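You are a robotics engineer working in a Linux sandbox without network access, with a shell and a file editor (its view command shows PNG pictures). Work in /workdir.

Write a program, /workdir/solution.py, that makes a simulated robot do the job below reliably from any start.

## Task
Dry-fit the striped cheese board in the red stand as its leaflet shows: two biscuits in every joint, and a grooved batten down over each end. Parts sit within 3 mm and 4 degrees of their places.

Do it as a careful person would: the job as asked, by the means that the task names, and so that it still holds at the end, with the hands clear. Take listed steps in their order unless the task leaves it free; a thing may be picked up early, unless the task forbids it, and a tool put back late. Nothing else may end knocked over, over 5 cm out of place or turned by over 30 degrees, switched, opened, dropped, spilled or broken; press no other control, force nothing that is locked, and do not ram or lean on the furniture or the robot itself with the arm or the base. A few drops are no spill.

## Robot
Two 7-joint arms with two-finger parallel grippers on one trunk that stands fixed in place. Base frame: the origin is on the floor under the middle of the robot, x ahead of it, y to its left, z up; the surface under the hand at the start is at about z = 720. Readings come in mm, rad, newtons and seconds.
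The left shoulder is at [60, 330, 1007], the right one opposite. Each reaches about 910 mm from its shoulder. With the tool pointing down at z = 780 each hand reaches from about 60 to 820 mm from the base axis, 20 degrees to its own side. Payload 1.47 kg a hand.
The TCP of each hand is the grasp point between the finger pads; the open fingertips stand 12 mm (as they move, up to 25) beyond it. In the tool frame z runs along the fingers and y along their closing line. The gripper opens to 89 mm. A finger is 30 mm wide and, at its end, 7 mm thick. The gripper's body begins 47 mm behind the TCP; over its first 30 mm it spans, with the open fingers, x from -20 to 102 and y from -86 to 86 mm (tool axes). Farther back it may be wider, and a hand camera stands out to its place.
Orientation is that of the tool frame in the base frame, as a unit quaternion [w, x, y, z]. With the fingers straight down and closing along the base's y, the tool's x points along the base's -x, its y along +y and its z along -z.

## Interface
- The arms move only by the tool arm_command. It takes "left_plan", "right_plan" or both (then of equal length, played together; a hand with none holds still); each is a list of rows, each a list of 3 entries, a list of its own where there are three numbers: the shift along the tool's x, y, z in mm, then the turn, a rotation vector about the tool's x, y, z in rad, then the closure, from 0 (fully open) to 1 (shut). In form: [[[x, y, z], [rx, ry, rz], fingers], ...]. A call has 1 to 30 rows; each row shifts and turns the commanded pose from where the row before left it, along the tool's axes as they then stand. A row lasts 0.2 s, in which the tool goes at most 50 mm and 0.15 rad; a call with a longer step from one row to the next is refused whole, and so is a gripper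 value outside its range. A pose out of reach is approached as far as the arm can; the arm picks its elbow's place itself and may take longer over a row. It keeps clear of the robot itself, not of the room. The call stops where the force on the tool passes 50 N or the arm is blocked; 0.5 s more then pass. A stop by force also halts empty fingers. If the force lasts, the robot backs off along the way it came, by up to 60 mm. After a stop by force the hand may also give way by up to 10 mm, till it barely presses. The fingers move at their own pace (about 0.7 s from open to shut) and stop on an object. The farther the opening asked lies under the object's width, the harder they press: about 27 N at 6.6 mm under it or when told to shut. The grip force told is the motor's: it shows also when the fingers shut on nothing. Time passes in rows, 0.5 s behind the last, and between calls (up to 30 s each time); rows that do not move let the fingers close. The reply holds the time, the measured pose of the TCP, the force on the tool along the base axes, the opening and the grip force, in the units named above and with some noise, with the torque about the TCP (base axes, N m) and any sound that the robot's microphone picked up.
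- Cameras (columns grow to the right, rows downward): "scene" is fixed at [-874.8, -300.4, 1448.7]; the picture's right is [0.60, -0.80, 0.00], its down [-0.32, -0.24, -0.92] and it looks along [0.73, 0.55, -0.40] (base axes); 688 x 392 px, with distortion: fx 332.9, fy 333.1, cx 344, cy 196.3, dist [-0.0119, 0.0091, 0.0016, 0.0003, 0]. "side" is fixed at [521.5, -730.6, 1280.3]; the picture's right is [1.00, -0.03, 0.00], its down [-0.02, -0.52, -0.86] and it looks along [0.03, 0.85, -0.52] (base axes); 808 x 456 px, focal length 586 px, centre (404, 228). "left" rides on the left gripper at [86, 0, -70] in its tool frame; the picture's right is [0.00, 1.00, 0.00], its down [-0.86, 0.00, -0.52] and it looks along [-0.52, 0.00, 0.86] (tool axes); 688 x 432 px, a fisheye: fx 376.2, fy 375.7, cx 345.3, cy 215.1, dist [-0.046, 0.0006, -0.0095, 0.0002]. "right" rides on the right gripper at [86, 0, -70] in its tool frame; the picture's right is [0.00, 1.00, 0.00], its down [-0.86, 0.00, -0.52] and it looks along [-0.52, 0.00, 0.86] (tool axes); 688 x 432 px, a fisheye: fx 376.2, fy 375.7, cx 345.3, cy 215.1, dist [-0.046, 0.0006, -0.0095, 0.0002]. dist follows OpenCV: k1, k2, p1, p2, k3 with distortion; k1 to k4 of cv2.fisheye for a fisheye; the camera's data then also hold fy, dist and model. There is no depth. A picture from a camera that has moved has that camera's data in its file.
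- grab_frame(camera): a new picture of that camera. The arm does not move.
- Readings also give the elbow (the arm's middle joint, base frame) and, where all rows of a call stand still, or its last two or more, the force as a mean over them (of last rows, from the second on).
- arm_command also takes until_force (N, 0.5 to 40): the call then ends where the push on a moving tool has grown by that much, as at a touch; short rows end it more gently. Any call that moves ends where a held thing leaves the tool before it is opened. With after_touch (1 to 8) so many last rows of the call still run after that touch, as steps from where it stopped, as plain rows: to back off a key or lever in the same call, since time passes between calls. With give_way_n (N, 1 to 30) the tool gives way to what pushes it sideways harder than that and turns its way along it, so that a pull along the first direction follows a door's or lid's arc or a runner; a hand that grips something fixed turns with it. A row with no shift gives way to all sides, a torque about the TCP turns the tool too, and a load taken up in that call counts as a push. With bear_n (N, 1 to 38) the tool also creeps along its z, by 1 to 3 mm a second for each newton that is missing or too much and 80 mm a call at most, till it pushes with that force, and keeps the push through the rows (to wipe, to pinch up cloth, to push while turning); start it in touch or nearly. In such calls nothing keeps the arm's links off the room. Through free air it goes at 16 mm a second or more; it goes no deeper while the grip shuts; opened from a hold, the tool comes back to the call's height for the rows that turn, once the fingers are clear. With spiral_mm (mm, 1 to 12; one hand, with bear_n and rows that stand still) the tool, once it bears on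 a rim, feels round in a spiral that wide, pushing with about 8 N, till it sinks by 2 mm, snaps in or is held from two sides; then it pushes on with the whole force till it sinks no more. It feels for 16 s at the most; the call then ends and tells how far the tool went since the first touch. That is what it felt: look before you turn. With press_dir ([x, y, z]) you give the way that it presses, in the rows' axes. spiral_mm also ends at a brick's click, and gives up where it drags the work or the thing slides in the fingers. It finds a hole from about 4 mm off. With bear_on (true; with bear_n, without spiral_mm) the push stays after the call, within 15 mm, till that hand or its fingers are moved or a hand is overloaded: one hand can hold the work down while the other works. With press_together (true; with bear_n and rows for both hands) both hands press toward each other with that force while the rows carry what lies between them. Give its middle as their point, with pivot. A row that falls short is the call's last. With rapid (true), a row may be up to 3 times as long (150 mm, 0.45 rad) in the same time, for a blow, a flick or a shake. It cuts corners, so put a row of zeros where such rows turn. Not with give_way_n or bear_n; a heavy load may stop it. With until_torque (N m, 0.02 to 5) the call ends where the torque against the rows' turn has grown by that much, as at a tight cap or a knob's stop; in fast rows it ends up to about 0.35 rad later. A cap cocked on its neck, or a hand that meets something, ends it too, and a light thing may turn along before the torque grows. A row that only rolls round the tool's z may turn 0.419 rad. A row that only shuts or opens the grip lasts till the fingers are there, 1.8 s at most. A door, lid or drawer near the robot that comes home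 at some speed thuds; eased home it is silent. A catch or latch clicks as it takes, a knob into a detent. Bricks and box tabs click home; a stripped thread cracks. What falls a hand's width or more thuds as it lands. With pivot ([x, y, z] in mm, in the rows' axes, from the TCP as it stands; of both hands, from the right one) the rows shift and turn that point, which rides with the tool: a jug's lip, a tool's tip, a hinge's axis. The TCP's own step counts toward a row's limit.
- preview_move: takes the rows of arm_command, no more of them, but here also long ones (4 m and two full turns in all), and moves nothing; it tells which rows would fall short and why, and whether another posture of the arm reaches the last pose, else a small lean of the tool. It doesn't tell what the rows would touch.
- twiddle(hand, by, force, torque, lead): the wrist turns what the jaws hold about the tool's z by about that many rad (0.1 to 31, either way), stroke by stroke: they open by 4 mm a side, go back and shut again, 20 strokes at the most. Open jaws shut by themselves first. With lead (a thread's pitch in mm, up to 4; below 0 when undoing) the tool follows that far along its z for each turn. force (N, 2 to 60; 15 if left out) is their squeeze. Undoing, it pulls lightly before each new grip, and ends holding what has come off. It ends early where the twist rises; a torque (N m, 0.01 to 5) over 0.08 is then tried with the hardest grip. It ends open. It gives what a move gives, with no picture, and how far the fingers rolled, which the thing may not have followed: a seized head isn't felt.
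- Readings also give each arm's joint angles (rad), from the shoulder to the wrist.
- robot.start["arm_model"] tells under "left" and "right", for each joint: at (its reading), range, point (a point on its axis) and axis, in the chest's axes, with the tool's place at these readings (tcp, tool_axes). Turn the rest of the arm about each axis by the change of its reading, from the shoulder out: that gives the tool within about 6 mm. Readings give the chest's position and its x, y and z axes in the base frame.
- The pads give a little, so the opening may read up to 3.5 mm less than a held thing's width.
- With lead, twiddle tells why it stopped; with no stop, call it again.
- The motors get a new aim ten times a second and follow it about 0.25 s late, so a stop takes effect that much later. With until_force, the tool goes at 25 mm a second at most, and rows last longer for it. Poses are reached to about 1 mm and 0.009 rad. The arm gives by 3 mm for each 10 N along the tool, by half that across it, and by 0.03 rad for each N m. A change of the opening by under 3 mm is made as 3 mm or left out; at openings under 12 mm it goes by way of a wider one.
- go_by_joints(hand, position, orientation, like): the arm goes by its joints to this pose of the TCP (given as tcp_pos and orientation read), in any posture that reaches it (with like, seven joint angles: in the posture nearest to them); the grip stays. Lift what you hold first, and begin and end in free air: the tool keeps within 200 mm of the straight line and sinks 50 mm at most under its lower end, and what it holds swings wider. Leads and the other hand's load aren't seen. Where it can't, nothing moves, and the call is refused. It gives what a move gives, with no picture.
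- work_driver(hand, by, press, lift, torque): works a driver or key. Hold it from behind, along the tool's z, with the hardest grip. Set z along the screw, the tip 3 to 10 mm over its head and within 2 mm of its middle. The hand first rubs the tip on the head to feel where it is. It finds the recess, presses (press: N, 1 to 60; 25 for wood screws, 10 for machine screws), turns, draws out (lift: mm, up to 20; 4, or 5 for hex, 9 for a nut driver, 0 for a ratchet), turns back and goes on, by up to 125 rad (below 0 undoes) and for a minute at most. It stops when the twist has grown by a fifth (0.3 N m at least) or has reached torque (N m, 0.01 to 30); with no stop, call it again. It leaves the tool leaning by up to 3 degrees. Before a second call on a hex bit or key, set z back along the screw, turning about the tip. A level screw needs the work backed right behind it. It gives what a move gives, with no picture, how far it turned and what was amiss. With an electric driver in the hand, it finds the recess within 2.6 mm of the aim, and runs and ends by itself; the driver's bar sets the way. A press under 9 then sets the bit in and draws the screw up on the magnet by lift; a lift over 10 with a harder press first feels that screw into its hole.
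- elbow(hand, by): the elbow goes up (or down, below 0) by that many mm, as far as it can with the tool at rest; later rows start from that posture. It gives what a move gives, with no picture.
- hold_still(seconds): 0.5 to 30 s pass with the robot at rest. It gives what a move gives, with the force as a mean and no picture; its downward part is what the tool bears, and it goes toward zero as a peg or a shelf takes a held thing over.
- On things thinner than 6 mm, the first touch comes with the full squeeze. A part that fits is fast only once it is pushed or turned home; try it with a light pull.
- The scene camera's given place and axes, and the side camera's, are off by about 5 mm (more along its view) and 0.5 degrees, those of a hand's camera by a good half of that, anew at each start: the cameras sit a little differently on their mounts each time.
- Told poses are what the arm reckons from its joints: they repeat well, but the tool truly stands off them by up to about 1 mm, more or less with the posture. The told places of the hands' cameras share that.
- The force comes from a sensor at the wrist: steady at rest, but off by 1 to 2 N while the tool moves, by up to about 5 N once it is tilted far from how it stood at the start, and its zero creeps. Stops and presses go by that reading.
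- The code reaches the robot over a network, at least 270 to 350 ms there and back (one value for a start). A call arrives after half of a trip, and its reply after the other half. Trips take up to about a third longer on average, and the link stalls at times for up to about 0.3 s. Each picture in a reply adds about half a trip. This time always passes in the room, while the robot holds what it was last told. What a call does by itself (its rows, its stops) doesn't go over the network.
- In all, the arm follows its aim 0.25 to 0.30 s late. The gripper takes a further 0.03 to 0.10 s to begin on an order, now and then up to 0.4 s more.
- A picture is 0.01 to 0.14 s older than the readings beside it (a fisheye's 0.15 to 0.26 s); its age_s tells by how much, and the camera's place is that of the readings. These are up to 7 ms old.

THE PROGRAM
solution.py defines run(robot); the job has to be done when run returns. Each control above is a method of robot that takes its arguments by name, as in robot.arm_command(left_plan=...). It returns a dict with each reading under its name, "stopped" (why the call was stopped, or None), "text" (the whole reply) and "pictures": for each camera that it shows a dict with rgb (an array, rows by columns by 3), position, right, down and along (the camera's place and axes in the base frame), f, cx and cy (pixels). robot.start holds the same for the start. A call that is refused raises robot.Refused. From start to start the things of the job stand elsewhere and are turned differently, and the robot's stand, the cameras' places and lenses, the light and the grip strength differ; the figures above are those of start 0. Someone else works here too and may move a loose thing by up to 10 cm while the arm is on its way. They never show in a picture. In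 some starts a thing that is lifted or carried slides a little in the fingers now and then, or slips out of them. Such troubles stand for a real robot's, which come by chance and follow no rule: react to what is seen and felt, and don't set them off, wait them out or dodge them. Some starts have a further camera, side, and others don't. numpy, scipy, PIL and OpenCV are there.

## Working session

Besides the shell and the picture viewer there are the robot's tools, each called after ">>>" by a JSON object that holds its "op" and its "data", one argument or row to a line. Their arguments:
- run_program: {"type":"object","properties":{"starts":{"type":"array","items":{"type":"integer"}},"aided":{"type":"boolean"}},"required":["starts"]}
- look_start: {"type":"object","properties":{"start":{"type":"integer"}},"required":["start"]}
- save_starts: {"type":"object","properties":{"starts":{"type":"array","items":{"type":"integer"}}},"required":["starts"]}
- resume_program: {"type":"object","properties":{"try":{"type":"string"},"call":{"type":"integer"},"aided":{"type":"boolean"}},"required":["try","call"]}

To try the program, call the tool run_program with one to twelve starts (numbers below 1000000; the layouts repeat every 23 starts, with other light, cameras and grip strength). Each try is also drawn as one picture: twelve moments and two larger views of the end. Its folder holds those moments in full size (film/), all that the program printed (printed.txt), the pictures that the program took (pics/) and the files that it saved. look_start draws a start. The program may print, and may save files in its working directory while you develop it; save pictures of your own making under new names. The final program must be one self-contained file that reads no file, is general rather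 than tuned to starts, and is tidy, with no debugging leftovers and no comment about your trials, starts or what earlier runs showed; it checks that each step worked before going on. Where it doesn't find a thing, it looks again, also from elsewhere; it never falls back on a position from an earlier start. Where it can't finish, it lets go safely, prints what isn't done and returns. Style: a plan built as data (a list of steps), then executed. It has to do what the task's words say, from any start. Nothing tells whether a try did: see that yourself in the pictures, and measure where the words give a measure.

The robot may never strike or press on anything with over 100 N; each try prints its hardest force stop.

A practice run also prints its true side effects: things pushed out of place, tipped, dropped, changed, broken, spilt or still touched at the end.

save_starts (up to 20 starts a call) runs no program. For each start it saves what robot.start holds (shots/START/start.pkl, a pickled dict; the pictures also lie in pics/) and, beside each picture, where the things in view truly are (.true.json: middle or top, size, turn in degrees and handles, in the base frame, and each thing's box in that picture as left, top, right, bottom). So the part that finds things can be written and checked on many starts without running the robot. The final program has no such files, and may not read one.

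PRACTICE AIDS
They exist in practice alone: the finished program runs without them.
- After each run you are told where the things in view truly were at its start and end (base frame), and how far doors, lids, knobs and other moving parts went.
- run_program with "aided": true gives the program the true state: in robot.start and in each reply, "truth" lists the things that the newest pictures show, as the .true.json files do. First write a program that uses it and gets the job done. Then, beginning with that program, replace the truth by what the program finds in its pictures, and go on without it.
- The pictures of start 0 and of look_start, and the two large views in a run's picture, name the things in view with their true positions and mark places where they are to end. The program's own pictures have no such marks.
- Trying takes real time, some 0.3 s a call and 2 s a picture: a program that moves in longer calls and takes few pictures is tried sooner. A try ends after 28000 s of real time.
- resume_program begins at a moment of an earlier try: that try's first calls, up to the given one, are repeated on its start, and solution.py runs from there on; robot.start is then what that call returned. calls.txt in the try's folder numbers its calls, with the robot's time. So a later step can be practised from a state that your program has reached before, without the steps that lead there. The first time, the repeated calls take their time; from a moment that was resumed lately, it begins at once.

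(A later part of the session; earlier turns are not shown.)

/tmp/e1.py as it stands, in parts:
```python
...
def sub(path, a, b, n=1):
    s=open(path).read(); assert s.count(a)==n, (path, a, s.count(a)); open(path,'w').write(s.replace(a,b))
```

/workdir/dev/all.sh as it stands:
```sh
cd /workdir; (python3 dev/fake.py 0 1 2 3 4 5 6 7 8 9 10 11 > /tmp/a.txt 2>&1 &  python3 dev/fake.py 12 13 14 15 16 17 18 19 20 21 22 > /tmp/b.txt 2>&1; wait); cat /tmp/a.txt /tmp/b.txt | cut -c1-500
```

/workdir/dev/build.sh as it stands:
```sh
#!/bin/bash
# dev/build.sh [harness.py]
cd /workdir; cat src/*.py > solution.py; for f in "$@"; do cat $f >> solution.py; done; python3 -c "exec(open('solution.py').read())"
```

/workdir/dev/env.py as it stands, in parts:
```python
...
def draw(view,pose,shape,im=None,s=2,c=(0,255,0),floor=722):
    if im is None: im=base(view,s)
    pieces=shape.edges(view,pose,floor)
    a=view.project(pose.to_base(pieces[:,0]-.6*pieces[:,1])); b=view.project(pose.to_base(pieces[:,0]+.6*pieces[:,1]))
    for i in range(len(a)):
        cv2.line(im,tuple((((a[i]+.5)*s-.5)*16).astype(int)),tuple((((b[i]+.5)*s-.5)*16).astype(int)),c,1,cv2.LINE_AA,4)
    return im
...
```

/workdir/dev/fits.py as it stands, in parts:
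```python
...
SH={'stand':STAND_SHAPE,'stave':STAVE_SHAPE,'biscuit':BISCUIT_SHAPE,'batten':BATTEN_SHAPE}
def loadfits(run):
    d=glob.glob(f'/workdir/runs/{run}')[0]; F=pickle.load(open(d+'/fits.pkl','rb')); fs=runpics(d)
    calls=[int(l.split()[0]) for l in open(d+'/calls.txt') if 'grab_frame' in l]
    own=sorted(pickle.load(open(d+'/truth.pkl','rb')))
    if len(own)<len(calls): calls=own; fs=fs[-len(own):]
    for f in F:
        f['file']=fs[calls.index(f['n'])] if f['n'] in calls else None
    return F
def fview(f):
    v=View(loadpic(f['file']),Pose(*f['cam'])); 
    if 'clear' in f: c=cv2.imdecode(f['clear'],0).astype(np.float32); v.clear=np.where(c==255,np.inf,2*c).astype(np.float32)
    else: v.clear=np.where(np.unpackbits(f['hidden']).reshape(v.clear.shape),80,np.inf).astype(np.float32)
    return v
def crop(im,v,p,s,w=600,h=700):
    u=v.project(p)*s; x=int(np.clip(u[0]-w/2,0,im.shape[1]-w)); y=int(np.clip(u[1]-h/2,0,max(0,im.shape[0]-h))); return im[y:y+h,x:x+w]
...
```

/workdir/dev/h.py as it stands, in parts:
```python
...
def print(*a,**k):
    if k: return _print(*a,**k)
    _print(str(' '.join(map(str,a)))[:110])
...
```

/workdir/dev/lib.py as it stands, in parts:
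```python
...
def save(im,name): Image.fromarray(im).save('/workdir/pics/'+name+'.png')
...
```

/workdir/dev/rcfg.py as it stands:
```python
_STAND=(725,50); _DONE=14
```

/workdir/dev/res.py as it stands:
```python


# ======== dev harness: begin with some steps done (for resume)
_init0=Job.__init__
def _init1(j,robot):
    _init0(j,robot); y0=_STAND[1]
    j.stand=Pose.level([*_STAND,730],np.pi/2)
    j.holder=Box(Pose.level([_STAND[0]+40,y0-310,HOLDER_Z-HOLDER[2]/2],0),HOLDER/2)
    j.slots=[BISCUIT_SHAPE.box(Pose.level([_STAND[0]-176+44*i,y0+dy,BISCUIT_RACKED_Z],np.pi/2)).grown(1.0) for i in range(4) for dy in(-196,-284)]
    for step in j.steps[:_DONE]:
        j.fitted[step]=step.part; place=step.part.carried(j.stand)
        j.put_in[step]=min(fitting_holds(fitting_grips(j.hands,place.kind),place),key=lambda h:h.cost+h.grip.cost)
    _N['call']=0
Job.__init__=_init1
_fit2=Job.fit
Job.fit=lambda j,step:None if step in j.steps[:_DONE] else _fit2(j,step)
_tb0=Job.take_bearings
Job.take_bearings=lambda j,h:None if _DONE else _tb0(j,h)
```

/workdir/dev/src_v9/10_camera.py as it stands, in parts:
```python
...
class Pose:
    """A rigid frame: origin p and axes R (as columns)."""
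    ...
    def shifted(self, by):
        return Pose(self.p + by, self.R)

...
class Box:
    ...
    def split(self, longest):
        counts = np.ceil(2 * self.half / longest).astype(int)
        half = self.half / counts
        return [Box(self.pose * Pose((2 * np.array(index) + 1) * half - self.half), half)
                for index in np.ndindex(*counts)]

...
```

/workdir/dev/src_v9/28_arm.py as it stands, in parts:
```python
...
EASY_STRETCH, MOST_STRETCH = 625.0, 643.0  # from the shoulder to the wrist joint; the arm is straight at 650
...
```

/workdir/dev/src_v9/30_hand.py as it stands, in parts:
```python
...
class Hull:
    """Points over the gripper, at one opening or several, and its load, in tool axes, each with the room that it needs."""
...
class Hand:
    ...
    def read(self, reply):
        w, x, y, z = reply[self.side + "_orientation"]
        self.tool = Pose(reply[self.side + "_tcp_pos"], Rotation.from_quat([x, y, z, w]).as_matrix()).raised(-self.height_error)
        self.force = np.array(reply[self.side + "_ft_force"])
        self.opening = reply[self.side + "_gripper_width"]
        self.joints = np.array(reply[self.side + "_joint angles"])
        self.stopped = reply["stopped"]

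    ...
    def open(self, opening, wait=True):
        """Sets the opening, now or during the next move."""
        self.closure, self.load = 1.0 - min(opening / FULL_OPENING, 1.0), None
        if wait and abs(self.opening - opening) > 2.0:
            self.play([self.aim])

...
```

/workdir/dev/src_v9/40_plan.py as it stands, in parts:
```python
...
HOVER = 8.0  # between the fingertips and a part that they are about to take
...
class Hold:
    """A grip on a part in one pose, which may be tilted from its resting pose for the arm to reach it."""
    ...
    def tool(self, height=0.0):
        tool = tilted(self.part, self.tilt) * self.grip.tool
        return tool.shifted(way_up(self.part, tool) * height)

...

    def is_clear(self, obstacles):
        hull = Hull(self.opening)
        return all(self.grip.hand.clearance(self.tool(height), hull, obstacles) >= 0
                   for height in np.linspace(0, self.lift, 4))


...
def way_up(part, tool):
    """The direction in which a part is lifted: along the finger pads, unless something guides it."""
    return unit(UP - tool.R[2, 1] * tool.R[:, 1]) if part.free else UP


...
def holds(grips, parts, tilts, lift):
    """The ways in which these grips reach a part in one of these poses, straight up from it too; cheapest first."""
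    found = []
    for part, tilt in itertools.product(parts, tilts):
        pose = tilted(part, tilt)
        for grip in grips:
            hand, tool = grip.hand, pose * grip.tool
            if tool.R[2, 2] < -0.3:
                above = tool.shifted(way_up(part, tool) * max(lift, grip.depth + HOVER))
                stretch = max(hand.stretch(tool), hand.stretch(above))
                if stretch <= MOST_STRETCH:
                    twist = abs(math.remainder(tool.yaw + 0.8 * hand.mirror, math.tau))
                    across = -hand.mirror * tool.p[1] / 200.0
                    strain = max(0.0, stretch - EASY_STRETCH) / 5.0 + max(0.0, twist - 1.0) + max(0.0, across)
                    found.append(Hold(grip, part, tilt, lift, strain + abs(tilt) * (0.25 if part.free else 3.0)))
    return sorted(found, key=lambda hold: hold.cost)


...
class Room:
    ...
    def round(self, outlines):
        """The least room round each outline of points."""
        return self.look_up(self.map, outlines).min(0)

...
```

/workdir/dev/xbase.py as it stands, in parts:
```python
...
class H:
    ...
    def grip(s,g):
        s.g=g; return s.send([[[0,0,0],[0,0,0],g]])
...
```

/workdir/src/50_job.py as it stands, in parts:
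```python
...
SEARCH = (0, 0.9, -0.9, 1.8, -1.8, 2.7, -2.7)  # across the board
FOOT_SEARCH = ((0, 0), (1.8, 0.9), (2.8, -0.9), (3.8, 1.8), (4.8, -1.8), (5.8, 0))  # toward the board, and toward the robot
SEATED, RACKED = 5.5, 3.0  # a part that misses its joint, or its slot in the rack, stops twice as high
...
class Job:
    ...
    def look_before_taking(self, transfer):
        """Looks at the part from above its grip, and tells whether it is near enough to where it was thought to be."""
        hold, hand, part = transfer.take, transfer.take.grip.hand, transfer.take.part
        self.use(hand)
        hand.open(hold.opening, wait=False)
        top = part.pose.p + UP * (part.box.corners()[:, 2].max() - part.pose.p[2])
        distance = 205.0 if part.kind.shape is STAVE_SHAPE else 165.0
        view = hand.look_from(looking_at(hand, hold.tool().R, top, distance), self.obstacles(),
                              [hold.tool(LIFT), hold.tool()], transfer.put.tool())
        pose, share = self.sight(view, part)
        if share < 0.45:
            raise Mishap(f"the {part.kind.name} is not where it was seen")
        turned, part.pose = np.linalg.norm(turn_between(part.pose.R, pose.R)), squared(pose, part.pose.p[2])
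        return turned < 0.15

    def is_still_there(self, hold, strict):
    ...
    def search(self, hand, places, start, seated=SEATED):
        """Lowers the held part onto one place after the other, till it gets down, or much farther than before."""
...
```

```bash
cd /workdir; grep -v "fit batten\|travel\|posture\|! arm" runs/033_start66/log.txt | sed -E 's/ +/ /g' | cut -c1-130 | uniq | tail -32; grep -v "fit batten\|travel\|posture\|! arm" runs/032_start66/log.txt | sed -E 's/ +/ /g' | cut -c1-130 | uniq | awk '$1>=320 && $1<=345'
```

```text
 11 594.4 SURVEY stand [725. 50. 730.] 90.0 [('bat', [798.0, -260.0, 811.0], 87)]
 11 594.4 STEP left batten
 11 594.4 ASIDE batten [ 798. -260. 811.]
 18 611.1 take batten [ 799.8 -260.2 811. ] yaw 89.5 right tilt 0
 19 613.9 feel False [ 0.2 -0.4 0.1] f [0.6 0.6 0.1] w 38.0
 20 615.1 shut w 26.0 f [0.4 0.4 0.2] err [ 0.2 -0.3 -0. ]
 23 625.3 feel True [ 0.4 -0. 6. ] f [0.2 0.4 1.1] w 26.0
 25 627.8 SETDOWN batten [570.4 0.4 805. ] up[-0.0, -0.0, 1.0] yaw-120
 30 640.7 take batten [569.6 1. 805. ] yaw -119.7 left tilt 0
 31 644.9 feel False [ 0.9 1. -0.9] f [-0.1 0.2 -0.5] w 29.6
 32 646.1 shut w 18.0 f [-0.1 0.2 -0.5] err [ 1.1 1. -0.6]
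 35 650.1 fit stave pic 35 d[4. 1.1 0.5] r[ 0. -0. -2.] q1.00 
 35 650.1 fit stand pic 35 d[1.8 2.4 0. ] r[-0. 0. 8.] q1.00 
 35 650.1 aim [1.8 0.9 0. ] -2 over 2.1
 37 654.7 settle [-0. -0.4 0.3] miss 0.7 f [-0.1 0.1 -1.2]
 39 662.8 feel False [ 0.6 -1.3 -0.5] f [ 0. 0. -0.8] w 18.0
 39 662.8 lower -> 15.5
 42 667.5 settle [-0.2 0.1 0.6] miss 1.0 f [ 0.2 0. -1.1]
 43 670.5 feel False [ 0.3 -0.4 5.5] f [-0.8 0.4 5.8] w 18.0
 43 670.5 lower -> -0.4
 47 675.1 fit stand pic 47 d[ 1.1 1. -0.8] r[ 0. -1. 2.] q1.00 
 47 675.1 check [ 0. -0.6 0. ]
 47 675.1 STEP left batten
 49 676.7 fit stand pic 49 d[ 1. 0.9 -0.8] r[ 0. -1. 2.] q1.00 
 49 676.7 check [ 0. -0.6 0. ]
 320 613.3 take batten [568.8 21.1 805. ] yaw -120.0 left tilt 0
 321 617.5 feel False [-0.9 -0.6 0.5] f [-0.1 0.1 -0.6] w 30.4
 322 619.0 shut w 18.0 f [ 0. 0.1 -0.4] err [-0.8 -0.6 0.6]
 325 623.0 fit stave pic 325 d[ 2.7 2. -0.5] r[ 0. -0. -13.] q1.00 
 325 623.0 fit stand pic 325 d[ 2.6 3. -0. ] r[-0. 0. 7.] q0.88 
 325 623.0 aim [ 2.6 0.5 -0. ] -10 over 0.1
 328 629.2 settle [ 0.5 0.5 -0.3] miss 1.0 f [ 0. 0.2 -1.2]
 330 637.4 feel False [ 1. 0.3 -0.7] f [ 0. 0.2 -1.1] w 18.0
 330 637.4 lower -> 15.3
 332 640.6 settle [ 0.2 0.4 -0.4] miss 0.7 f [ 0. 0.1 -1.1]
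 333 642.8 feel True [ 1. -0.3 17. ] f [-0.1 -0.1 -0.5] w 18.0
 333 642.8 lower -> 11.0
 336 647.5 settle [-0.3 0.1 0. ] miss 0.6 f [ 0.3 0.1 -1. ]
 337 649.8 feel True [ 0.5 -0.6 17.1] f [ 0.4 -0.3 -0.6] w 18.0
 337 649.8 lower -> 11.1
 340 654.7 settle [-0.5 0.3 -0.5] miss 1.2 f [ 0.5 0. -1.1]
 341 656.9 feel True [ 0.5 -0.6 16.9] f [-0.1 -0.2 -0.3] w 18.0
 341 656.9 lower -> 10.9
 344 661.8 settle [-0.1 -0.2 0.6] miss 0.9 f [-0.1 1. -1.2]
 345 664.1 feel True [ 0.6 -1. 16.5] f [ 0.1 0.2 -0.5] w 18.0
 345 664.1 lower -> 10.7
```

```bash
cd /workdir; cat > /tmp/s2.py <<'E'
import glob,re,numpy as np
rows=[]
def vec(s): return np.array([float(x) for x in s.replace('[','').replace(']','').split()])
for f in sorted(glob.glob('runs/03*_*/log.txt')):
    cur=None; out=[]; L=open(f).read().split('\n')
    for i,l in enumerate(L):
        if 'STEP' in l: cur=l.split('STEP')[1].strip()
        if cur and 'batten' in cur:
            if ' aim ' in l:
                m=re.search(r'fit stand .* d(\[.*?\]) r(\[.*?\]) q(\S+)',L[i-1]); a=vec(re.search(r'aim (\[.*?\])',l).group(1))
                s=1 if cur[0]=='l' else -1
                st=vec(m.group(1))[1]+s*104*vec(m.group(2))[2]/1000
                out.append([f[5:-8],cur[0],round(st-a[1],1),round(vec(m.group(1))[1]-a[1],1),float(m.group(3)),float(l.split('over')[1])])
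            m=re.search(r'lower -> (\S+)',l)
            if m and out: out[-1].append(round(float(m.group(1))))
    rows+=out
for r in sorted(rows,key=lambda r:r[2]): print(*r[:11])
E
python3 /tmp/s2.py
```

```text
030_start44 r -5.3 -3.9 1.0 -0.7 15 0
031_start57 r -3.9 -3.9 1.0 -3.7 15 10 7 10 -2
031_start57 r -3.8 -3.9 0.75 -1.8 134 134 32 17 10
032_start66 l -3.1 -1.7 1.0 -12.8 15 11 11 11 11
031_start55 r -2.7 -2.9 1.0 0.8 169 169 15 0
031_start57 r -2.4 -3.1 1.0 -11.6 14 10 10 10 10
030_start39 l -1.2 -0.7 1.0 -1.4 15 -1
032_start54 l -0.9 -0.1 1.0 0.3 15 -1 0
030_start48 l -0.2 0.1 1.0 -1.6 18 0
032_start63 l -0.2 0.4 1.0 0.6 16 0
030_start50 l -0.1 -0.7 1.0 1.9 15 -1
032_start66 l -0.1 0.1 1.0 -16.0 16 9 -1
032_start66 r 0.0 -0.1 1.0 -2.3 15 0 0 0
030_start25 l 0.1 -0.5 1.0 0.9 15 10 10 10 0
030_start29 l 0.1 0.1 0.88 2.2 15 0 0
031_start56 l 0.1 0.5 1.0 -1.3 16 -1
031_start62 r 0.1 -0.4 1.0 -0.2 16 0
030_start35 l 0.3 1.3 1.0 1.8 16 9 9 9 -1
031_start51 l 0.3 0.3 1.0 -0.5 18 10 0
032_start67 l 0.3 0.1 1.0 1.2 16 -1
031_start61 r 0.4 -0.1 1.0 0.5 16 -1 0
030_start27 l 0.5 1.0 1.0 0.6 16 0
031_start51 r 0.5 0.6 1.0 -0.7 16 -1
031_start53 l 0.5 0.9 0.86 -0.6 16 0
032_start70 l 0.5 0.4 1.0 -0.6 15 9 0
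030_start39 r 0.6 0.8 1.0 0.3 15 -1 0
031_start62 l 0.6 0.5 1.0 -1.9 15 1
030_start45 l 0.7 0.7 1.0 -0.5 16 0
030_start45 r 0.8 0.0 1.0 0.2 16 0
031_start55 l 0.9 0.9 1.0 2.3 16 -1
031_start53 r 1.0 1.0 1.0 -0.5 16 -1
031_start60 r 1.0 1.2 0.71 1.8 15 -1
032_start69 r 1.0 0.9 1.0 0.8 15 -2
032_start65 l 1.1 1.4 0.0 -0.9 14 8 8 8 -2
030_start27 r 1.2 0.6 1.0 1.2 16 0
031_start57 l 1.2 1.3 0.8 -2.5 16 0
032_start54 r 1.2 1.0 1.0 0.9 16 0
031_start59 l 1.3 0.7 1.0 -1.9 16 0
032_start63 r 1.3 1.4 1.0 -0.6 15 -1
031_start52 r 1.4 0.9 0.67 -0.9 15 0
031_start54 r 1.4 0.8 1.0 1.8 16 0
031_start54 l 1.4 0.9 1.0 1.6 16 0
031_start58 l 1.4 1.3 1.0 1.4 15 0
031_start60 l 1.4 0.7 1.0 0.4 15 0
031_start56 r 1.5 1.3 1.0 -1.5 15 0
032_start64 r 1.5 1.4 1.0 -0.3 15 -1
032_start66 r 1.5 1.0 1.0 -1.4 16 0
032_start71 l 1.5 1.3 1.0 -0.3 15 -1
032_start67 r 1.6 2.7 1.0 0.2 16 0
031_start52 l 1.7 1.5 1.0 -0.6 15 -1
032_start66 l 1.8 1.1 1.0 -14.7 16 11 11 11 11
030_start47 l 1.9 1.2 1.0 2.5 15 0
030_start29 r 2.0 2.3 1.0 1.7 15 3
030_start47 r 2.0 1.5 1.0 0.2 15 10 1
031_start61 l 2.0 1.2 1.0 -1.2 15 -1
030_start50 r 2.1 2.0 1.0 0.5 169 15 10 9 -1
032_start64 l 2.1 1.6 1.0 -2.1 15 -1
032_start71 r 2.1 1.4 1.0 0.5 16 -1
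031_start58 r 2.2 2.1 1.0 0.6 15 -1
032_start66 l 2.2 1.2 1.0 -13.6 15 11 10 10 11
032_start68 r 2.2 0.6 1.0 0.5 15 0
032_start68 l 2.3 1.7 1.0 1.4 16 -1
033_start66 l 2.3 1.5 1.0 2.1 16 0
030_start48 r 2.4 2.7 1.0 -0.9 16 11 0
030_start25 r 2.6 2.9 1.0 0.7 16 9 -2
032_start65 r 2.7 2.6 1.0 1.0 14 12 12 3
032_start69 l 2.7 1.8 0.88 1.9 16 0
031_start57 l 3.1 3.2 1.0 13.9 15 11 11 11 11
032_start66 l 3.2 2.5 0.88 0.1 15 11 11 11 11
032_start66 l 3.2 2.0 1.0 -11.9 15 11 11 10 11
031_start59 r 3.5 2.7 1.0 -1.5 15 -1
032_start70 r 3.7 2.5 1.0 0.1 15 -2
030_start44 l 3.8 2.8 1.0 0.7 15 -2
030_start35 r 4.6 2.9 0.86 -0.8 15 11 0
```

```bash
cd /workdir; for r in 030_start44 030_start35 032_start70; do grep -B3 " aim " runs/$r/log.txt | grep -B3 "over -0.[78]\|over 0.1" | grep -v "fit batten" | tail -4 | sed -E 's/ +/ /g' | cut -c1-100; done; cat > dev/t67.py <<'E'
exec(open('/workdir/dev/fits.py').read().split("if __name__")[0])
ims=[]
for a in sys.argv[1:]:
    r,n=a.split(':'); F=[f for f in loadfits(r) if f['n']==int(n) and f['shape']!='batten']; im=None
    for f in F[-2:]:
        v=fview(f); im=draw(v,Pose(*f['pose']),SH[f['shape']],im,s=2,floor=f['floor'])
    ims.append(crop(im,v,F[-1]['pose'][0]+[0,0,80],2,640,864))
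save(hst(ims),'a')
E
```

```text
 264 507.1 fit stave pic 264 d[ 0.4 4.8 -0. ] r[ 0. -0. -4.] q0.62 
 264 507.1 fit stand pic 264 d[-0.4 0.6 0. ] r[ 0. 0. 13.] q1.00 
 264 507.1 aim [-0.4 4.5 0. ] -1 over -0.7
 259 488.4 fit stave pic 259 d[-1.4 0.2 -0.5] r[ 0. 0. -1.] q1.00 
 259 488.4 fit stand pic 259 d[-2.2 3.1 -0. ] r[ -0. -0. -16.] q0.86 
 259 488.4 aim [-2.2 0.2 0. ] -3 over -0.8
 266 483.8 fit stave pic 266 d[-2.4 -0.9 0.9] r[ 0. -0. 1.] q1.00 
 266 483.8 fit stave pic 266 d[-2.4 -0.9 0.9] r[ 0. -0. 1.] q1.00 
 266 483.8 fit stand pic 266 d[-2.4 1.5 0. ] r[ -0. -0. -12.] q1.00 
 266 483.8 aim [-2.3 -1. -0. ] 1 over 0.1
```

```bash
cd /workdir; dev/build.sh; python3 dev/t67.py 030_start44:264 030_start35:259 032_start66:325
```

```text
(no output)
```

View /workdir/pics/a.png

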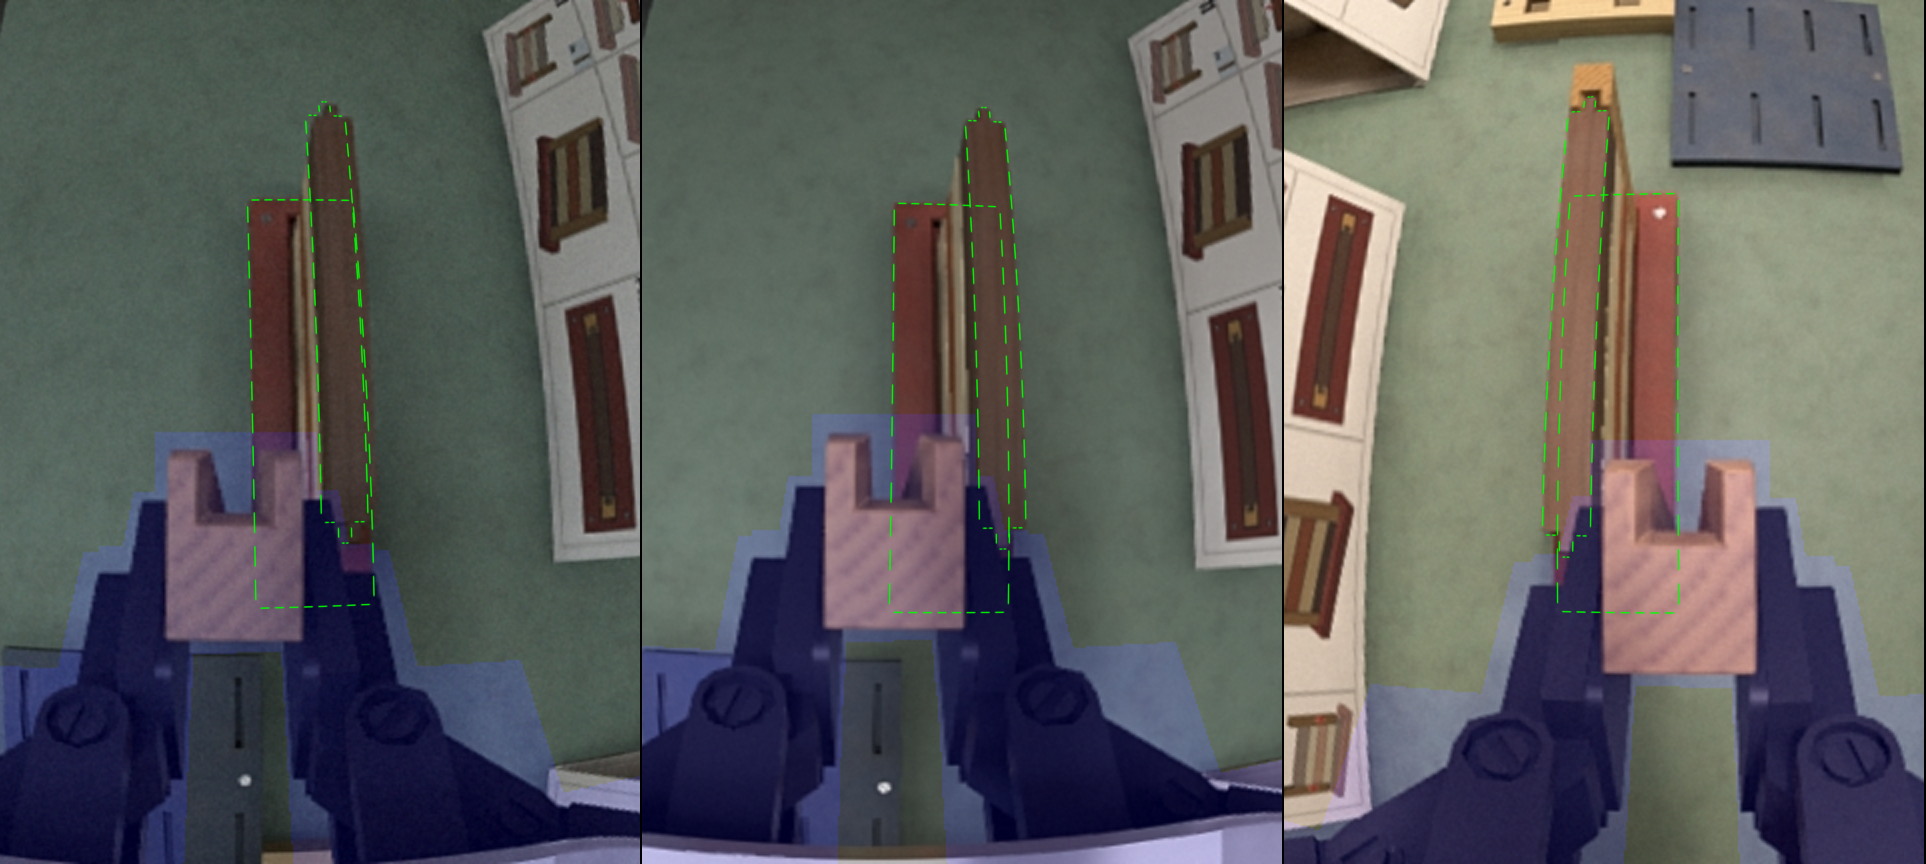

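```bash
cd /workdir; cat > /tmp/e2.py <<'E'
exec(open('/tmp/e1.py').read())
p='src/50_job.py'
sub(p,"((0, 0), (1.8, 0.9), (2.8, -0.9), (3.8, 1.8), (4.8, -1.8), (5.8, 0))","((0, 0.3), (1.8, 1.2), (2.8, -0.6), (3.8, 2.2), (4.8, -1.6), (5.8, 0.3))")
E
python3 /tmp/e2.py; echo "_STAND=(725,-100); _DONE=13" > dev/rcfg.py; dev/build.sh dev/h.py dev/res.py dev/rcfg.py; python3 -m py_compile solution.py
```

```text
(no output)
```

>>> {"op": "resume_program", "data": {
  "try": "032_start57",
  "call": 470
}}

```text
start 57: the program ran to its end; ended at 1243 s after 139 calls; force stops 0; side effects: none; picture: runs/034_start57/film.png
truly, at the start (base frame, mm): tongued walnut stave middle [540.0, -73.0, 737.0], turned -85.0 degrees; tongued maple stave middle [543.0, 174.0, 737.0], turned -79.0 degrees; tongued cherry stave middle [642.0, -73.0, 737.0], turned -103.0 degrees; tongued maple stave middle [711.0, 130.0, 737.0], turned -163.0 degrees; tongued walnut stave middle [687.0, 235.0, 737.0], turned 15.0 degrees; oval beech biscuit middle [549.0, -296.0, 737.0], turned -90.0 degrees; oval beech biscuit middle [593.0, -296.0, 737.0], turned -90.0 degrees; oval beech biscuit middle [637.0, -296.0, 737.0], turned -90.0 degrees; oval beech biscuit middle [681.0, -296.0, 737.0], turned -90.0 degrees; oval beech biscuit middle [549.0, -384.0, 737.0], turned -90.0 degrees; oval beech biscuit middle [593.0, -384.0, 737.0], turned -90.0 degrees; oval beech biscuit middle [637.0, -384.0, 737.0], turned -90.0 degrees; oval beech biscuit middle [681.0, -384.0, 737.0], turned -90.0 degrees; grooved oak batten middle [730.0, -410.0, 811.0], turned -90.0 degrees; grooved oak batten middle [800.0, -410.0, 811.0], turned -90.0 degrees
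truly, at the end (base frame, mm): tongued walnut stave middle [725.0, -101.0, 745.0], turned -90.0 degrees; tongued maple stave middle [725.0, -100.0, 847.0], turned -90.0 degrees; tongued cherry stave middle [725.0, -99.0, 813.0], turned -90.0 degrees; tongued maple stave middle [725.0, -101.0, 779.0], turned -90.0 degrees; tongued walnut stave middle [725.0, -101.0, 881.0], turned 90.0 degrees; oval beech biscuit middle [725.0, -150.0, 761.0], turned 90.0 degrees; grooved oak batten middle [725.0, -204.0, 813.0], turned -90.0 degrees; grooved oak batten middle [725.0, 4.0, 813.0], turned 89.0 degrees; brown mailer left inner wall middle [625.0, -704.0, 721.0], turned to 0.0 degrees (shut 90.0, open 0.0); brown mailer left wall top middle [625.0, -730.0, 721.0], turned to -0.0 degrees (shut 90.0, open 0.0); brown mailer left outer wall middle [625.0, -757.0, 721.0], turned to -0.0 degrees (shut 90.0, open 0.0); brown mailer left front ear middle [551.0, -763.0, 721.0], turned to -0.0 degrees (shut 90.0, open 0.0); brown mailer left back ear middle [699.0, -763.0, 721.0], turned to 0.0 degrees (shut 90.0, open 0.0)
truly, parts that move: brown mailer left inner wall turns from 90 (shut) to 0 (open) degrees: 0 at the start, 0 to 0 on the way, 0 at the end; brown mailer left wall top turns from 90 (shut) to 0 (open) degrees: -0 at the start, -0 to -0 on the way, -0 at the end; brown mailer left outer wall turns from 90 (shut) to 0 (open) degrees: -0 at the start, -0 to -0 on the way, -0 at the end; brown mailer left front ear turns from 90 (shut) to 0 (open) degrees: -0 at the start, -0 to -0 on the way, -0 at the end; brown mailer left back ear turns from 90 (shut) to 0 (open) degrees: 0 at the start, 0 to 0 on the way, 0 at the end
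fit right batten: the right hand met something on its way down to the batten
The board is dry-fitted.
calls 139 t 1242.6
```

```bash
cd /workdir; grep -v "posture\|! arm" runs/034_start57/log.txt | sed -E 's/ +/ /g' | cut -c1-140 | uniq | awk '!/fit batten/ || !seen[$1]++' | head -70
```

```text
 3 955.4 travel left [ 579.5 400. 1019.7] az0 pi0 le42 miss 0.7 q [-0.3 -0.2 0.2 2.4 0.5 0.2 -0.6]
 5 958.5 travel left [ 579.8 170.1 1019.9] az0 pi0 le42 miss 0.4 q [-0.7 -0.3 1. 2.4 0. 0.2 0.4]
 8 964.1 travel right [ 580.4 -349.7 1020.9] az0 pi0 le42 miss 1.5 q [-0.4 -0.3 0.4 2.5 0.4 0.2 -0.4]
 10 967.3 travel right [ 580.1 -119.7 1019.9] az0 pi0 le42 miss 0.5 q [-0.9 -0.4 1.3 2.3 0.1 0.3 0.4]
 11 967.3 SURVEY stand [ 725. -100. 730.] 90.0 [('bat', [730.0, -412.0, 811.0], 85), ('bat', [802.0, -412.0, 811.0], 77)]
 11 967.3 STEP right batten
 12 976.5 travel right [ 715.3 -452.8 945.8] az85 pi0 le42 miss 1.6 q [-0.6 1. 0.4 0.7 0.4 1.6 -1.8]
 13 976.5 fit batten pic 13 d[ 4.2 -2.7 0.7] r[ 0. 0. -31.] q0.50 
 14 980.3 travel right [ 712.2 -421.8 932.5] az91 pi0 le42 miss 1.3 q [-0.5 1.1 0.4 0.7 0.3 1.7 -1.9]
 15 980.3 fit batten pic 15 d[0.8 0.1 1.1] r[ 0. 0. -19.] q1.00 
 15 980.3 take batten [ 730.1 -410.4 811. ] yaw 91.1 right tilt 0
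 16 982.8 feel True [-14.8 3.5 47.4] f [0.1 0.1 0.5] w 29.6
 16 982.8 MISHAP in take the right hand met something on its way down to the batten
 16 982.8 RECOVER right [ 715.7 -425.3 923.6] az91 pi0 le42 w 29.6
 19 989.8 travel right [ 578.8 -349.6 1019.1] az0 pi0 le42 miss 1.9 q [-0.7 -0.3 0.7 2.4 0.7 0.3 -0.6]
 21 992.9 travel right [ 577.4 -119.5 1019.5] az0 pi0 le42 miss 3.1 q [-1. -0.5 1.4 2.3 0.5 0.3 0.1]
 24 999.4 travel left [ 579.8 400.4 1019.8] az0 pi0 le42 miss 0.6 q [-0.5 -0.2 0.4 2.4 0.6 0.2 -0.7]
 26 1002.5 travel left [ 578.6 170.5 1020.1] az0 pi0 le42 miss 1.8 q [-0.8 -0.4 1.2 2.4 0.3 0.2 0.2]
 27 1002.5 SURVEY stand [ 725. -100. 730.] 90.0 [('bat', [804.0, -412.0, 811.0], 77), ('bat', [730.0, -412.0, 811.0], 83)]
 27 1002.5 STEP right batten
 29 1015.9 travel right [ 719.1 -452.7 944.5] az83 pi0 le42 miss 2.4 q [-0.8 1.2 1. 0.7 -0.2 1.6 -1.6]
 30 1015.9 fit batten pic 30 d[ 3.7 -2.6 -0.7] r[ -0. 0. -57.] q0.57 
 30 1015.9 ASIDE batten [ 730.1 -410.6 811. ]
 31 1022.4 travel right [ 701.4 -408.7 955.3] az2 pi0 le25 miss 2.5 q [-0.7 0.4 0.6 1.8 -0.3 0.6 -0. ]
 32 1022.4 fit batten pic 32 d[ 2.6 6.1 -0.2] r[ 0. -0. 14.] q0.56 
 33 1025.3 travel right [ 718.2 -407.8 931.3] az0 pi0 le25 miss 2.9 q [-0.6 0.5 0.6 1.8 -0.3 0.6 0.1]
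 34 1025.3 fit batten pic 34 d[ 0. 0.4 -2.4] r[ 0. -0. 6.] q0.62 
 34 1025.3 take batten [ 729.7 -409.5 811. ] yaw 90.0 right tilt 0
 35 1028.2 feel False [-1. 2. -1.4] f [ 0.1 -0.3 0.7] w 38.4
 36 1029.5 shut w 26.0 f [ 0. -0.2 0.7] err [-1. 1.9 -1.3]
 38 1035.4 travel right [ 546.3 -109.2 913.4] az0 pi0 le25 miss 2.9 q [-0.2 0.1 0.7 2.3 -0.5 0.5 0.9]
 39 1038.4 feel True [-2.1 0.9 6.3] f [0.2 0.1 0.8] w 26.0
 41 1041.2 SETDOWN batten [ 558.1 -108.8 805. ] up[0.0, -0.0, 1.0] yaw90
 42 1045.0 travel right [ 556.8 -153.7 938.6] az90 pi0 le42 miss 1.4 q [-0.5 0.2 0.6 2. 0.7 1. -1.9]
 43 1045.0 fit batten pic 43 d[ 3.7 -0.3 -0.2] r[-0. -0. 6.] q0.44 
 44 1048.1 travel right [ 557.2 -130.8 926.1] az90 pi0 le42 miss 1.0 q [-0.4 0.3 0.6 2. 0.8 0.9 -1.9]
 45 1048.1 fit batten pic 45 d[ 0.2 0. -1.2] r[ 0. -0. 8.] q1.00 
 45 1048.1 take batten [ 557.8 -112. 805. ] yaw 89.7 right tilt 0
 46 1052.4 feel False [-0.1 -0.6 -1.2] f [ 0.1 -0.2 0.6] w 30.0
 47 1053.7 shut w 18.0 f [ 0.1 -0.2 0.6] err [-0.1 -0.6 -1.1]
 49 1057.8 travel right [ 680.6 -223. 1060.3] az90 pi0 le42 miss 1.3 q [-0.4 0.6 0.5 1.2 0.5 1.4 -1.6]
 50 1057.8 fit batten pic 50 d[0.4 0.1 0.3] r[-0. -0. -9.] q0.62 
 50 1057.8 fit stave pic 50 d[ 0.2 -1.1 -0.9] r[0. 1. 1.] q0.94 
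 50 1057.8 fit stand pic 50 d[-0.7 0.3 -0. ] r[ 0. 0. -7.] q1.00 
 50 1057.8 aim [-0.7 -1.2 0. ] 1 over -0.9
 52 1062.5 settle [0. 0.3 0.1] miss 0.6 f [ 0. 0. -0.2]
 53 1068.3 feel True [ 0.6 1.3 51.4] f [0.5 0.1 0.6] w 18.0
 53 1068.3 lower -> 67.4
 56 1073.2 settle [-0.1 0.3 0.6] miss 1.1 f [ 0.3 -0.4 0.1]
 57 1074.9 feel True [-0.1 0.5 51.8] f [0.5 0. 0.6] w 18.0
 57 1074.9 lower -> 67.7
 60 1079.8 settle [-0.4 0.3 -0.1] miss 0.9 f [ 0.1 -0.2 0. ]
 61 1083.1 feel False [-0.1 0.6 0.3] f [ 0.1 -0.2 0.1] w 18.0
 61 1083.1 lower -> 16.2
 63 1086.3 settle [-0.1 0.6 -0. ] miss 0.7 f [ 0.2 -1.1 -0.2]
 64 1088.6 feel True [ 0.3 1.1 15.8] f [0.3 0. 0.7] w 18.0
 64 1088.6 lower -> 9.9
 67 1093.5 settle [-0.1 -0.2 0.6] miss 0.8 f [ 0.3 -0.2 0.2]
 68 1096.6 feel False [0.6 0.2 5.4] f [-1.6 -0.5 7.2] w 18.0
 68 1096.6 lower -> -0.6
 71 1101.6 travel right [ 723.6 -248.9 953. ] az90 pi0 le42 miss 1.1 q [-0.4 0.8 0.5 1.1 0.4 1.3 -1.7]
 72 1101.6 fit stand pic 72 d[-0.6 0.1 -0.2] r[-0. 1. -1.] q1.00 
 72 1101.6 fit batten pic 72 d[ 0. -0.4 0.9] r[-0. 0. 6.] q1.00 
 72 1101.6 check [ 0. -0.4 0. ]
 72 1101.6 STEP left batten
 72 1101.6 ASIDE batten [ 804. -412. 811.]
 73 1106.9 travel right [ 777.7 -404.4 956.2] az-13 pi0 le25 miss 1.1 q [ 0.1 0.6 -0.2 1.4 0.1 0.7 0.1]
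 74 1106.9 fit batten pic 74 d[ 0.1 -3.6 -0.4] r[ 0. 0. -4.] q0.56 
 75 1110.6 travel right [ 772.5 -408.2 956.8] az0 pi0 le25 miss 0.9 q [-0. 0.6 -0.1 1.4 0.2 0.7 -0.2]
 76 1110.6 fit batten pic 76 d[ 3.4 4.4 -0.4] r[-0. -0. -7.] q0.56 
```

```bash
cd /workdir; cat > /tmp/e2.py <<'E'
exec(open('/tmp/e1.py').read())
p='src/40_plan.py'
sub(p,'''    def is_clear(self, obstacles):
        hull = Hull(self.opening)
''','''    def stretch(self):
        """Of the arm, at the part or straight up from it."""
        return max(self.grip.hand.stretch(self.tool(height)) for height in (0.0, max(self.lift, self.grip.depth + HOVER)))

    def is_clear(self, obstacles):
        hull = Hull(self.opening)
''')
sub(p,'''            if tool.R[2, 2] < -0.3:
                above = tool.shifted(way_up(part, tool) * max(lift, grip.depth + HOVER))
                stretch = max(hand.stretch(tool), hand.stretch(above))
                if stretch <= MOST_STRETCH:
                    twist = abs(math.remainder(tool.yaw + 0.8 * hand.mirror, math.tau))
                    across = -hand.mirror * tool.p[1] / 200.0
                    strain = max(0.0, stretch - EASY_STRETCH) / 5.0 + max(0.0, twist - 1.0) + max(0.0, across)
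                    found.append(Hold(grip, part, tilt, lift, strain + abs(tilt) * (0.25 if part.free else 3.0)))
''','''            if tool.R[2, 2] < -0.3 and hand.stretch(tool) <= MOST_STRETCH:
                hold = Hold(grip, part, tilt, lift, abs(tilt) * (0.25 if part.free else 3.0))
                if (stretch := hold.stretch()) <= MOST_STRETCH:
                    twist = abs(math.remainder(tool.yaw + 0.8 * hand.mirror, math.tau))
                    across = -hand.mirror * tool.p[1] / 200.0
                    hold.cost += max(0.0, stretch - EASY_STRETCH) / 5.0 + max(0.0, twist - 1.0) + max(0.0, across)
                    found.append(hold)
''')
p='src/50_job.py'
sub(p,"        return turned < 0.15\n","        return turned < 0.15 and hold.stretch() < MOST_STRETCH + 2.0\n")
E
python3 /tmp/e2.py; sed -n 134,200p src/40_plan.py
```

```text
def taking_holds(grips, part):
    on_edge = part.kind.slack_axis == 0 and not part.fallen
    return holds(grips, [part], (TIPPED if part.free else EASED) if on_edge else (0,), LIFT)


def fitting_holds(grips, place):
    return holds(grips, [Part(place.kind, pose) for pose in place.twins(2)], EASED, place.kind.travel + 6.0)


@dataclass
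class Transfer:
    take: Hold
    put: Hold

    @property
    def cost(self):
        return self.take.grip.cost + self.take.cost + self.put.cost


def cheapest_transfer(takes, puts, obstacles):
    """The cheapest pair of holds with the same grip that both keep clear."""
    by_grip, clear = {}, functools.cache(lambda hold: hold.is_clear(obstacles))
    for put in puts:
        by_grip.setdefault(put.grip, []).append(put)
    transfers = [Transfer(take, put) for take in takes for put in by_grip.get(take.grip, ())]
    return next((t for t in sorted(transfers, key=lambda t: t.cost) if clear(t.take) and clear(t.put)), None)


def plan_fitting(hands, part, place, obstacles):
    """How one hand brings a part from where it is to its place in the board, if any can."""
    grips = fitting_grips(hands, part.kind)
    return cheapest_transfer(taking_holds(grips, part), fitting_holds(grips, place), obstacles)


class Room:
    """How far each place on the bare bench is from anything else."""

    def __init__(self, bare, obstacles):
        free = bare & ~np.any([box.distance(PlanView.grid(box.pose.p[2])) < 0 for box in obstacles], axis=0)
        self.map = distance_transform_edt(free) * PlanView.PITCH

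    @staticmethod
    def look_up(image, points):
        return map_coordinates(image, ((points[..., :2] - PlanView.place(0, 0)) / PlanView.PITCH).T, order=0, mode="nearest")

    def round(self, outlines):
        """The least room round each outline of points."""
        return self.look_up(self.map, outlines).min(0)

    def detour(self):
        """How far each place is from the front of the bench between the hands, going round whatever stands on it."""
        straight = np.linalg.norm(PlanView.grid(0.0)[..., :2] - MEETING_POINTS[0][:2], axis=-1)
        reached, detour = straight < 60.0, straight / 3.0
        for _ in range(80):
            reached = binary_dilation(reached, iterations=4, mask=self.map > 10.0)
            detour += 4 * PlanView.PITCH * ~reached
        return detour

    def hardship(self, outline):
        """How hard a part with this outline is to get."""
        return self.look_up(self.detour, outline).mean() / 6.0 - 0.7 * min(self.round(outline), 60.0)

    def spots(self, part):
        """Places where a part could stand, or a fallen one lie, each with the room round it."""
```

```bash
cd /workdir; dev/build.sh; bash dev/all.sh 2>&1 | cut -c1-160 | tail -26; dev/build.sh dev/h.py; cp -r src dev/src_v10
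```

```text
The board is dry-fitted.
10 t 503 cpu 9 Pche[600. -30.]60 Jr-0.1 Jr-0.1 Jl0.7 Pbat[570.  -0.]-119
The board is dry-fitted.
11 t 496 cpu 8 Jr-0.1 Jr-0.1*left_biscuit_of_joint_ Jr-0.1 Jr-0.1 Pbat[ 570. -170.]89 Jr-0.1*left_batten Pbat[570.  -0.]-119
The board is dry-fitted.
12 t 488 cpu 8 Jr-0.1 Jl-0.1 Pbat[570.   0.]-119
The board is dry-fitted.
13 t 488 cpu 8 Jr-0.1 Jr-0.1*left_biscuit_of_joint_ Pbat[570.  -0.]-119
The board is dry-fitted.
14 t 494 cpu 8 Jr-0.1 Jr-0.1 Jl-0.1 Pbat[570.  -0.]-119
The board is dry-fitted.
15 t 476 cpu 8 Pche[530. 210.]90 Pbat[570.  30.]59
The board is dry-fitted.
16 t 488 cpu 8 Jr-0.1 Jr-0.1 Pbat[570.  40.]59 Jl0.7
The board is dry-fitted.
17 t 481 cpu 8 Jr-0.1*left_biscuit_of_joint_ Pbat[570.  10.]-119
The board is dry-fitted.
18 t 483 cpu 8 Jr-0.1 Pbat[570.  -0.]-119
The board is dry-fitted.
19 t 551 cpu 10 Jl-0.1*stave_2,_the_maple_sta Jr-0.1*right_biscuit_of_joint Jr-0.1 Jl-0.1*stave_4,_the_maple_sta Jl-0.1*stave_5,_the_plain_wal Pbat[610. -80.]89
The board is dry-fitted.
20 t 490 cpu 9 Jr-0.1*left_biscuit_of_joint_ Jl-0.1 Jl-0.1 Pbat[570.  10.]-119
The board is dry-fitted.
21 t 505 cpu 9 Pche[610.  30.]60 Jl-0.1 Jr-0.1 Pbat[570.  -0.]-119
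The board is dry-fitted.
22 t 501 cpu 9 Jl-0.1 Jl-0.1*stave_1,_the_slotted_w Jr-0.1 Jl-0.1 Jl-0.1 Pbat[570.   0.]-119
```

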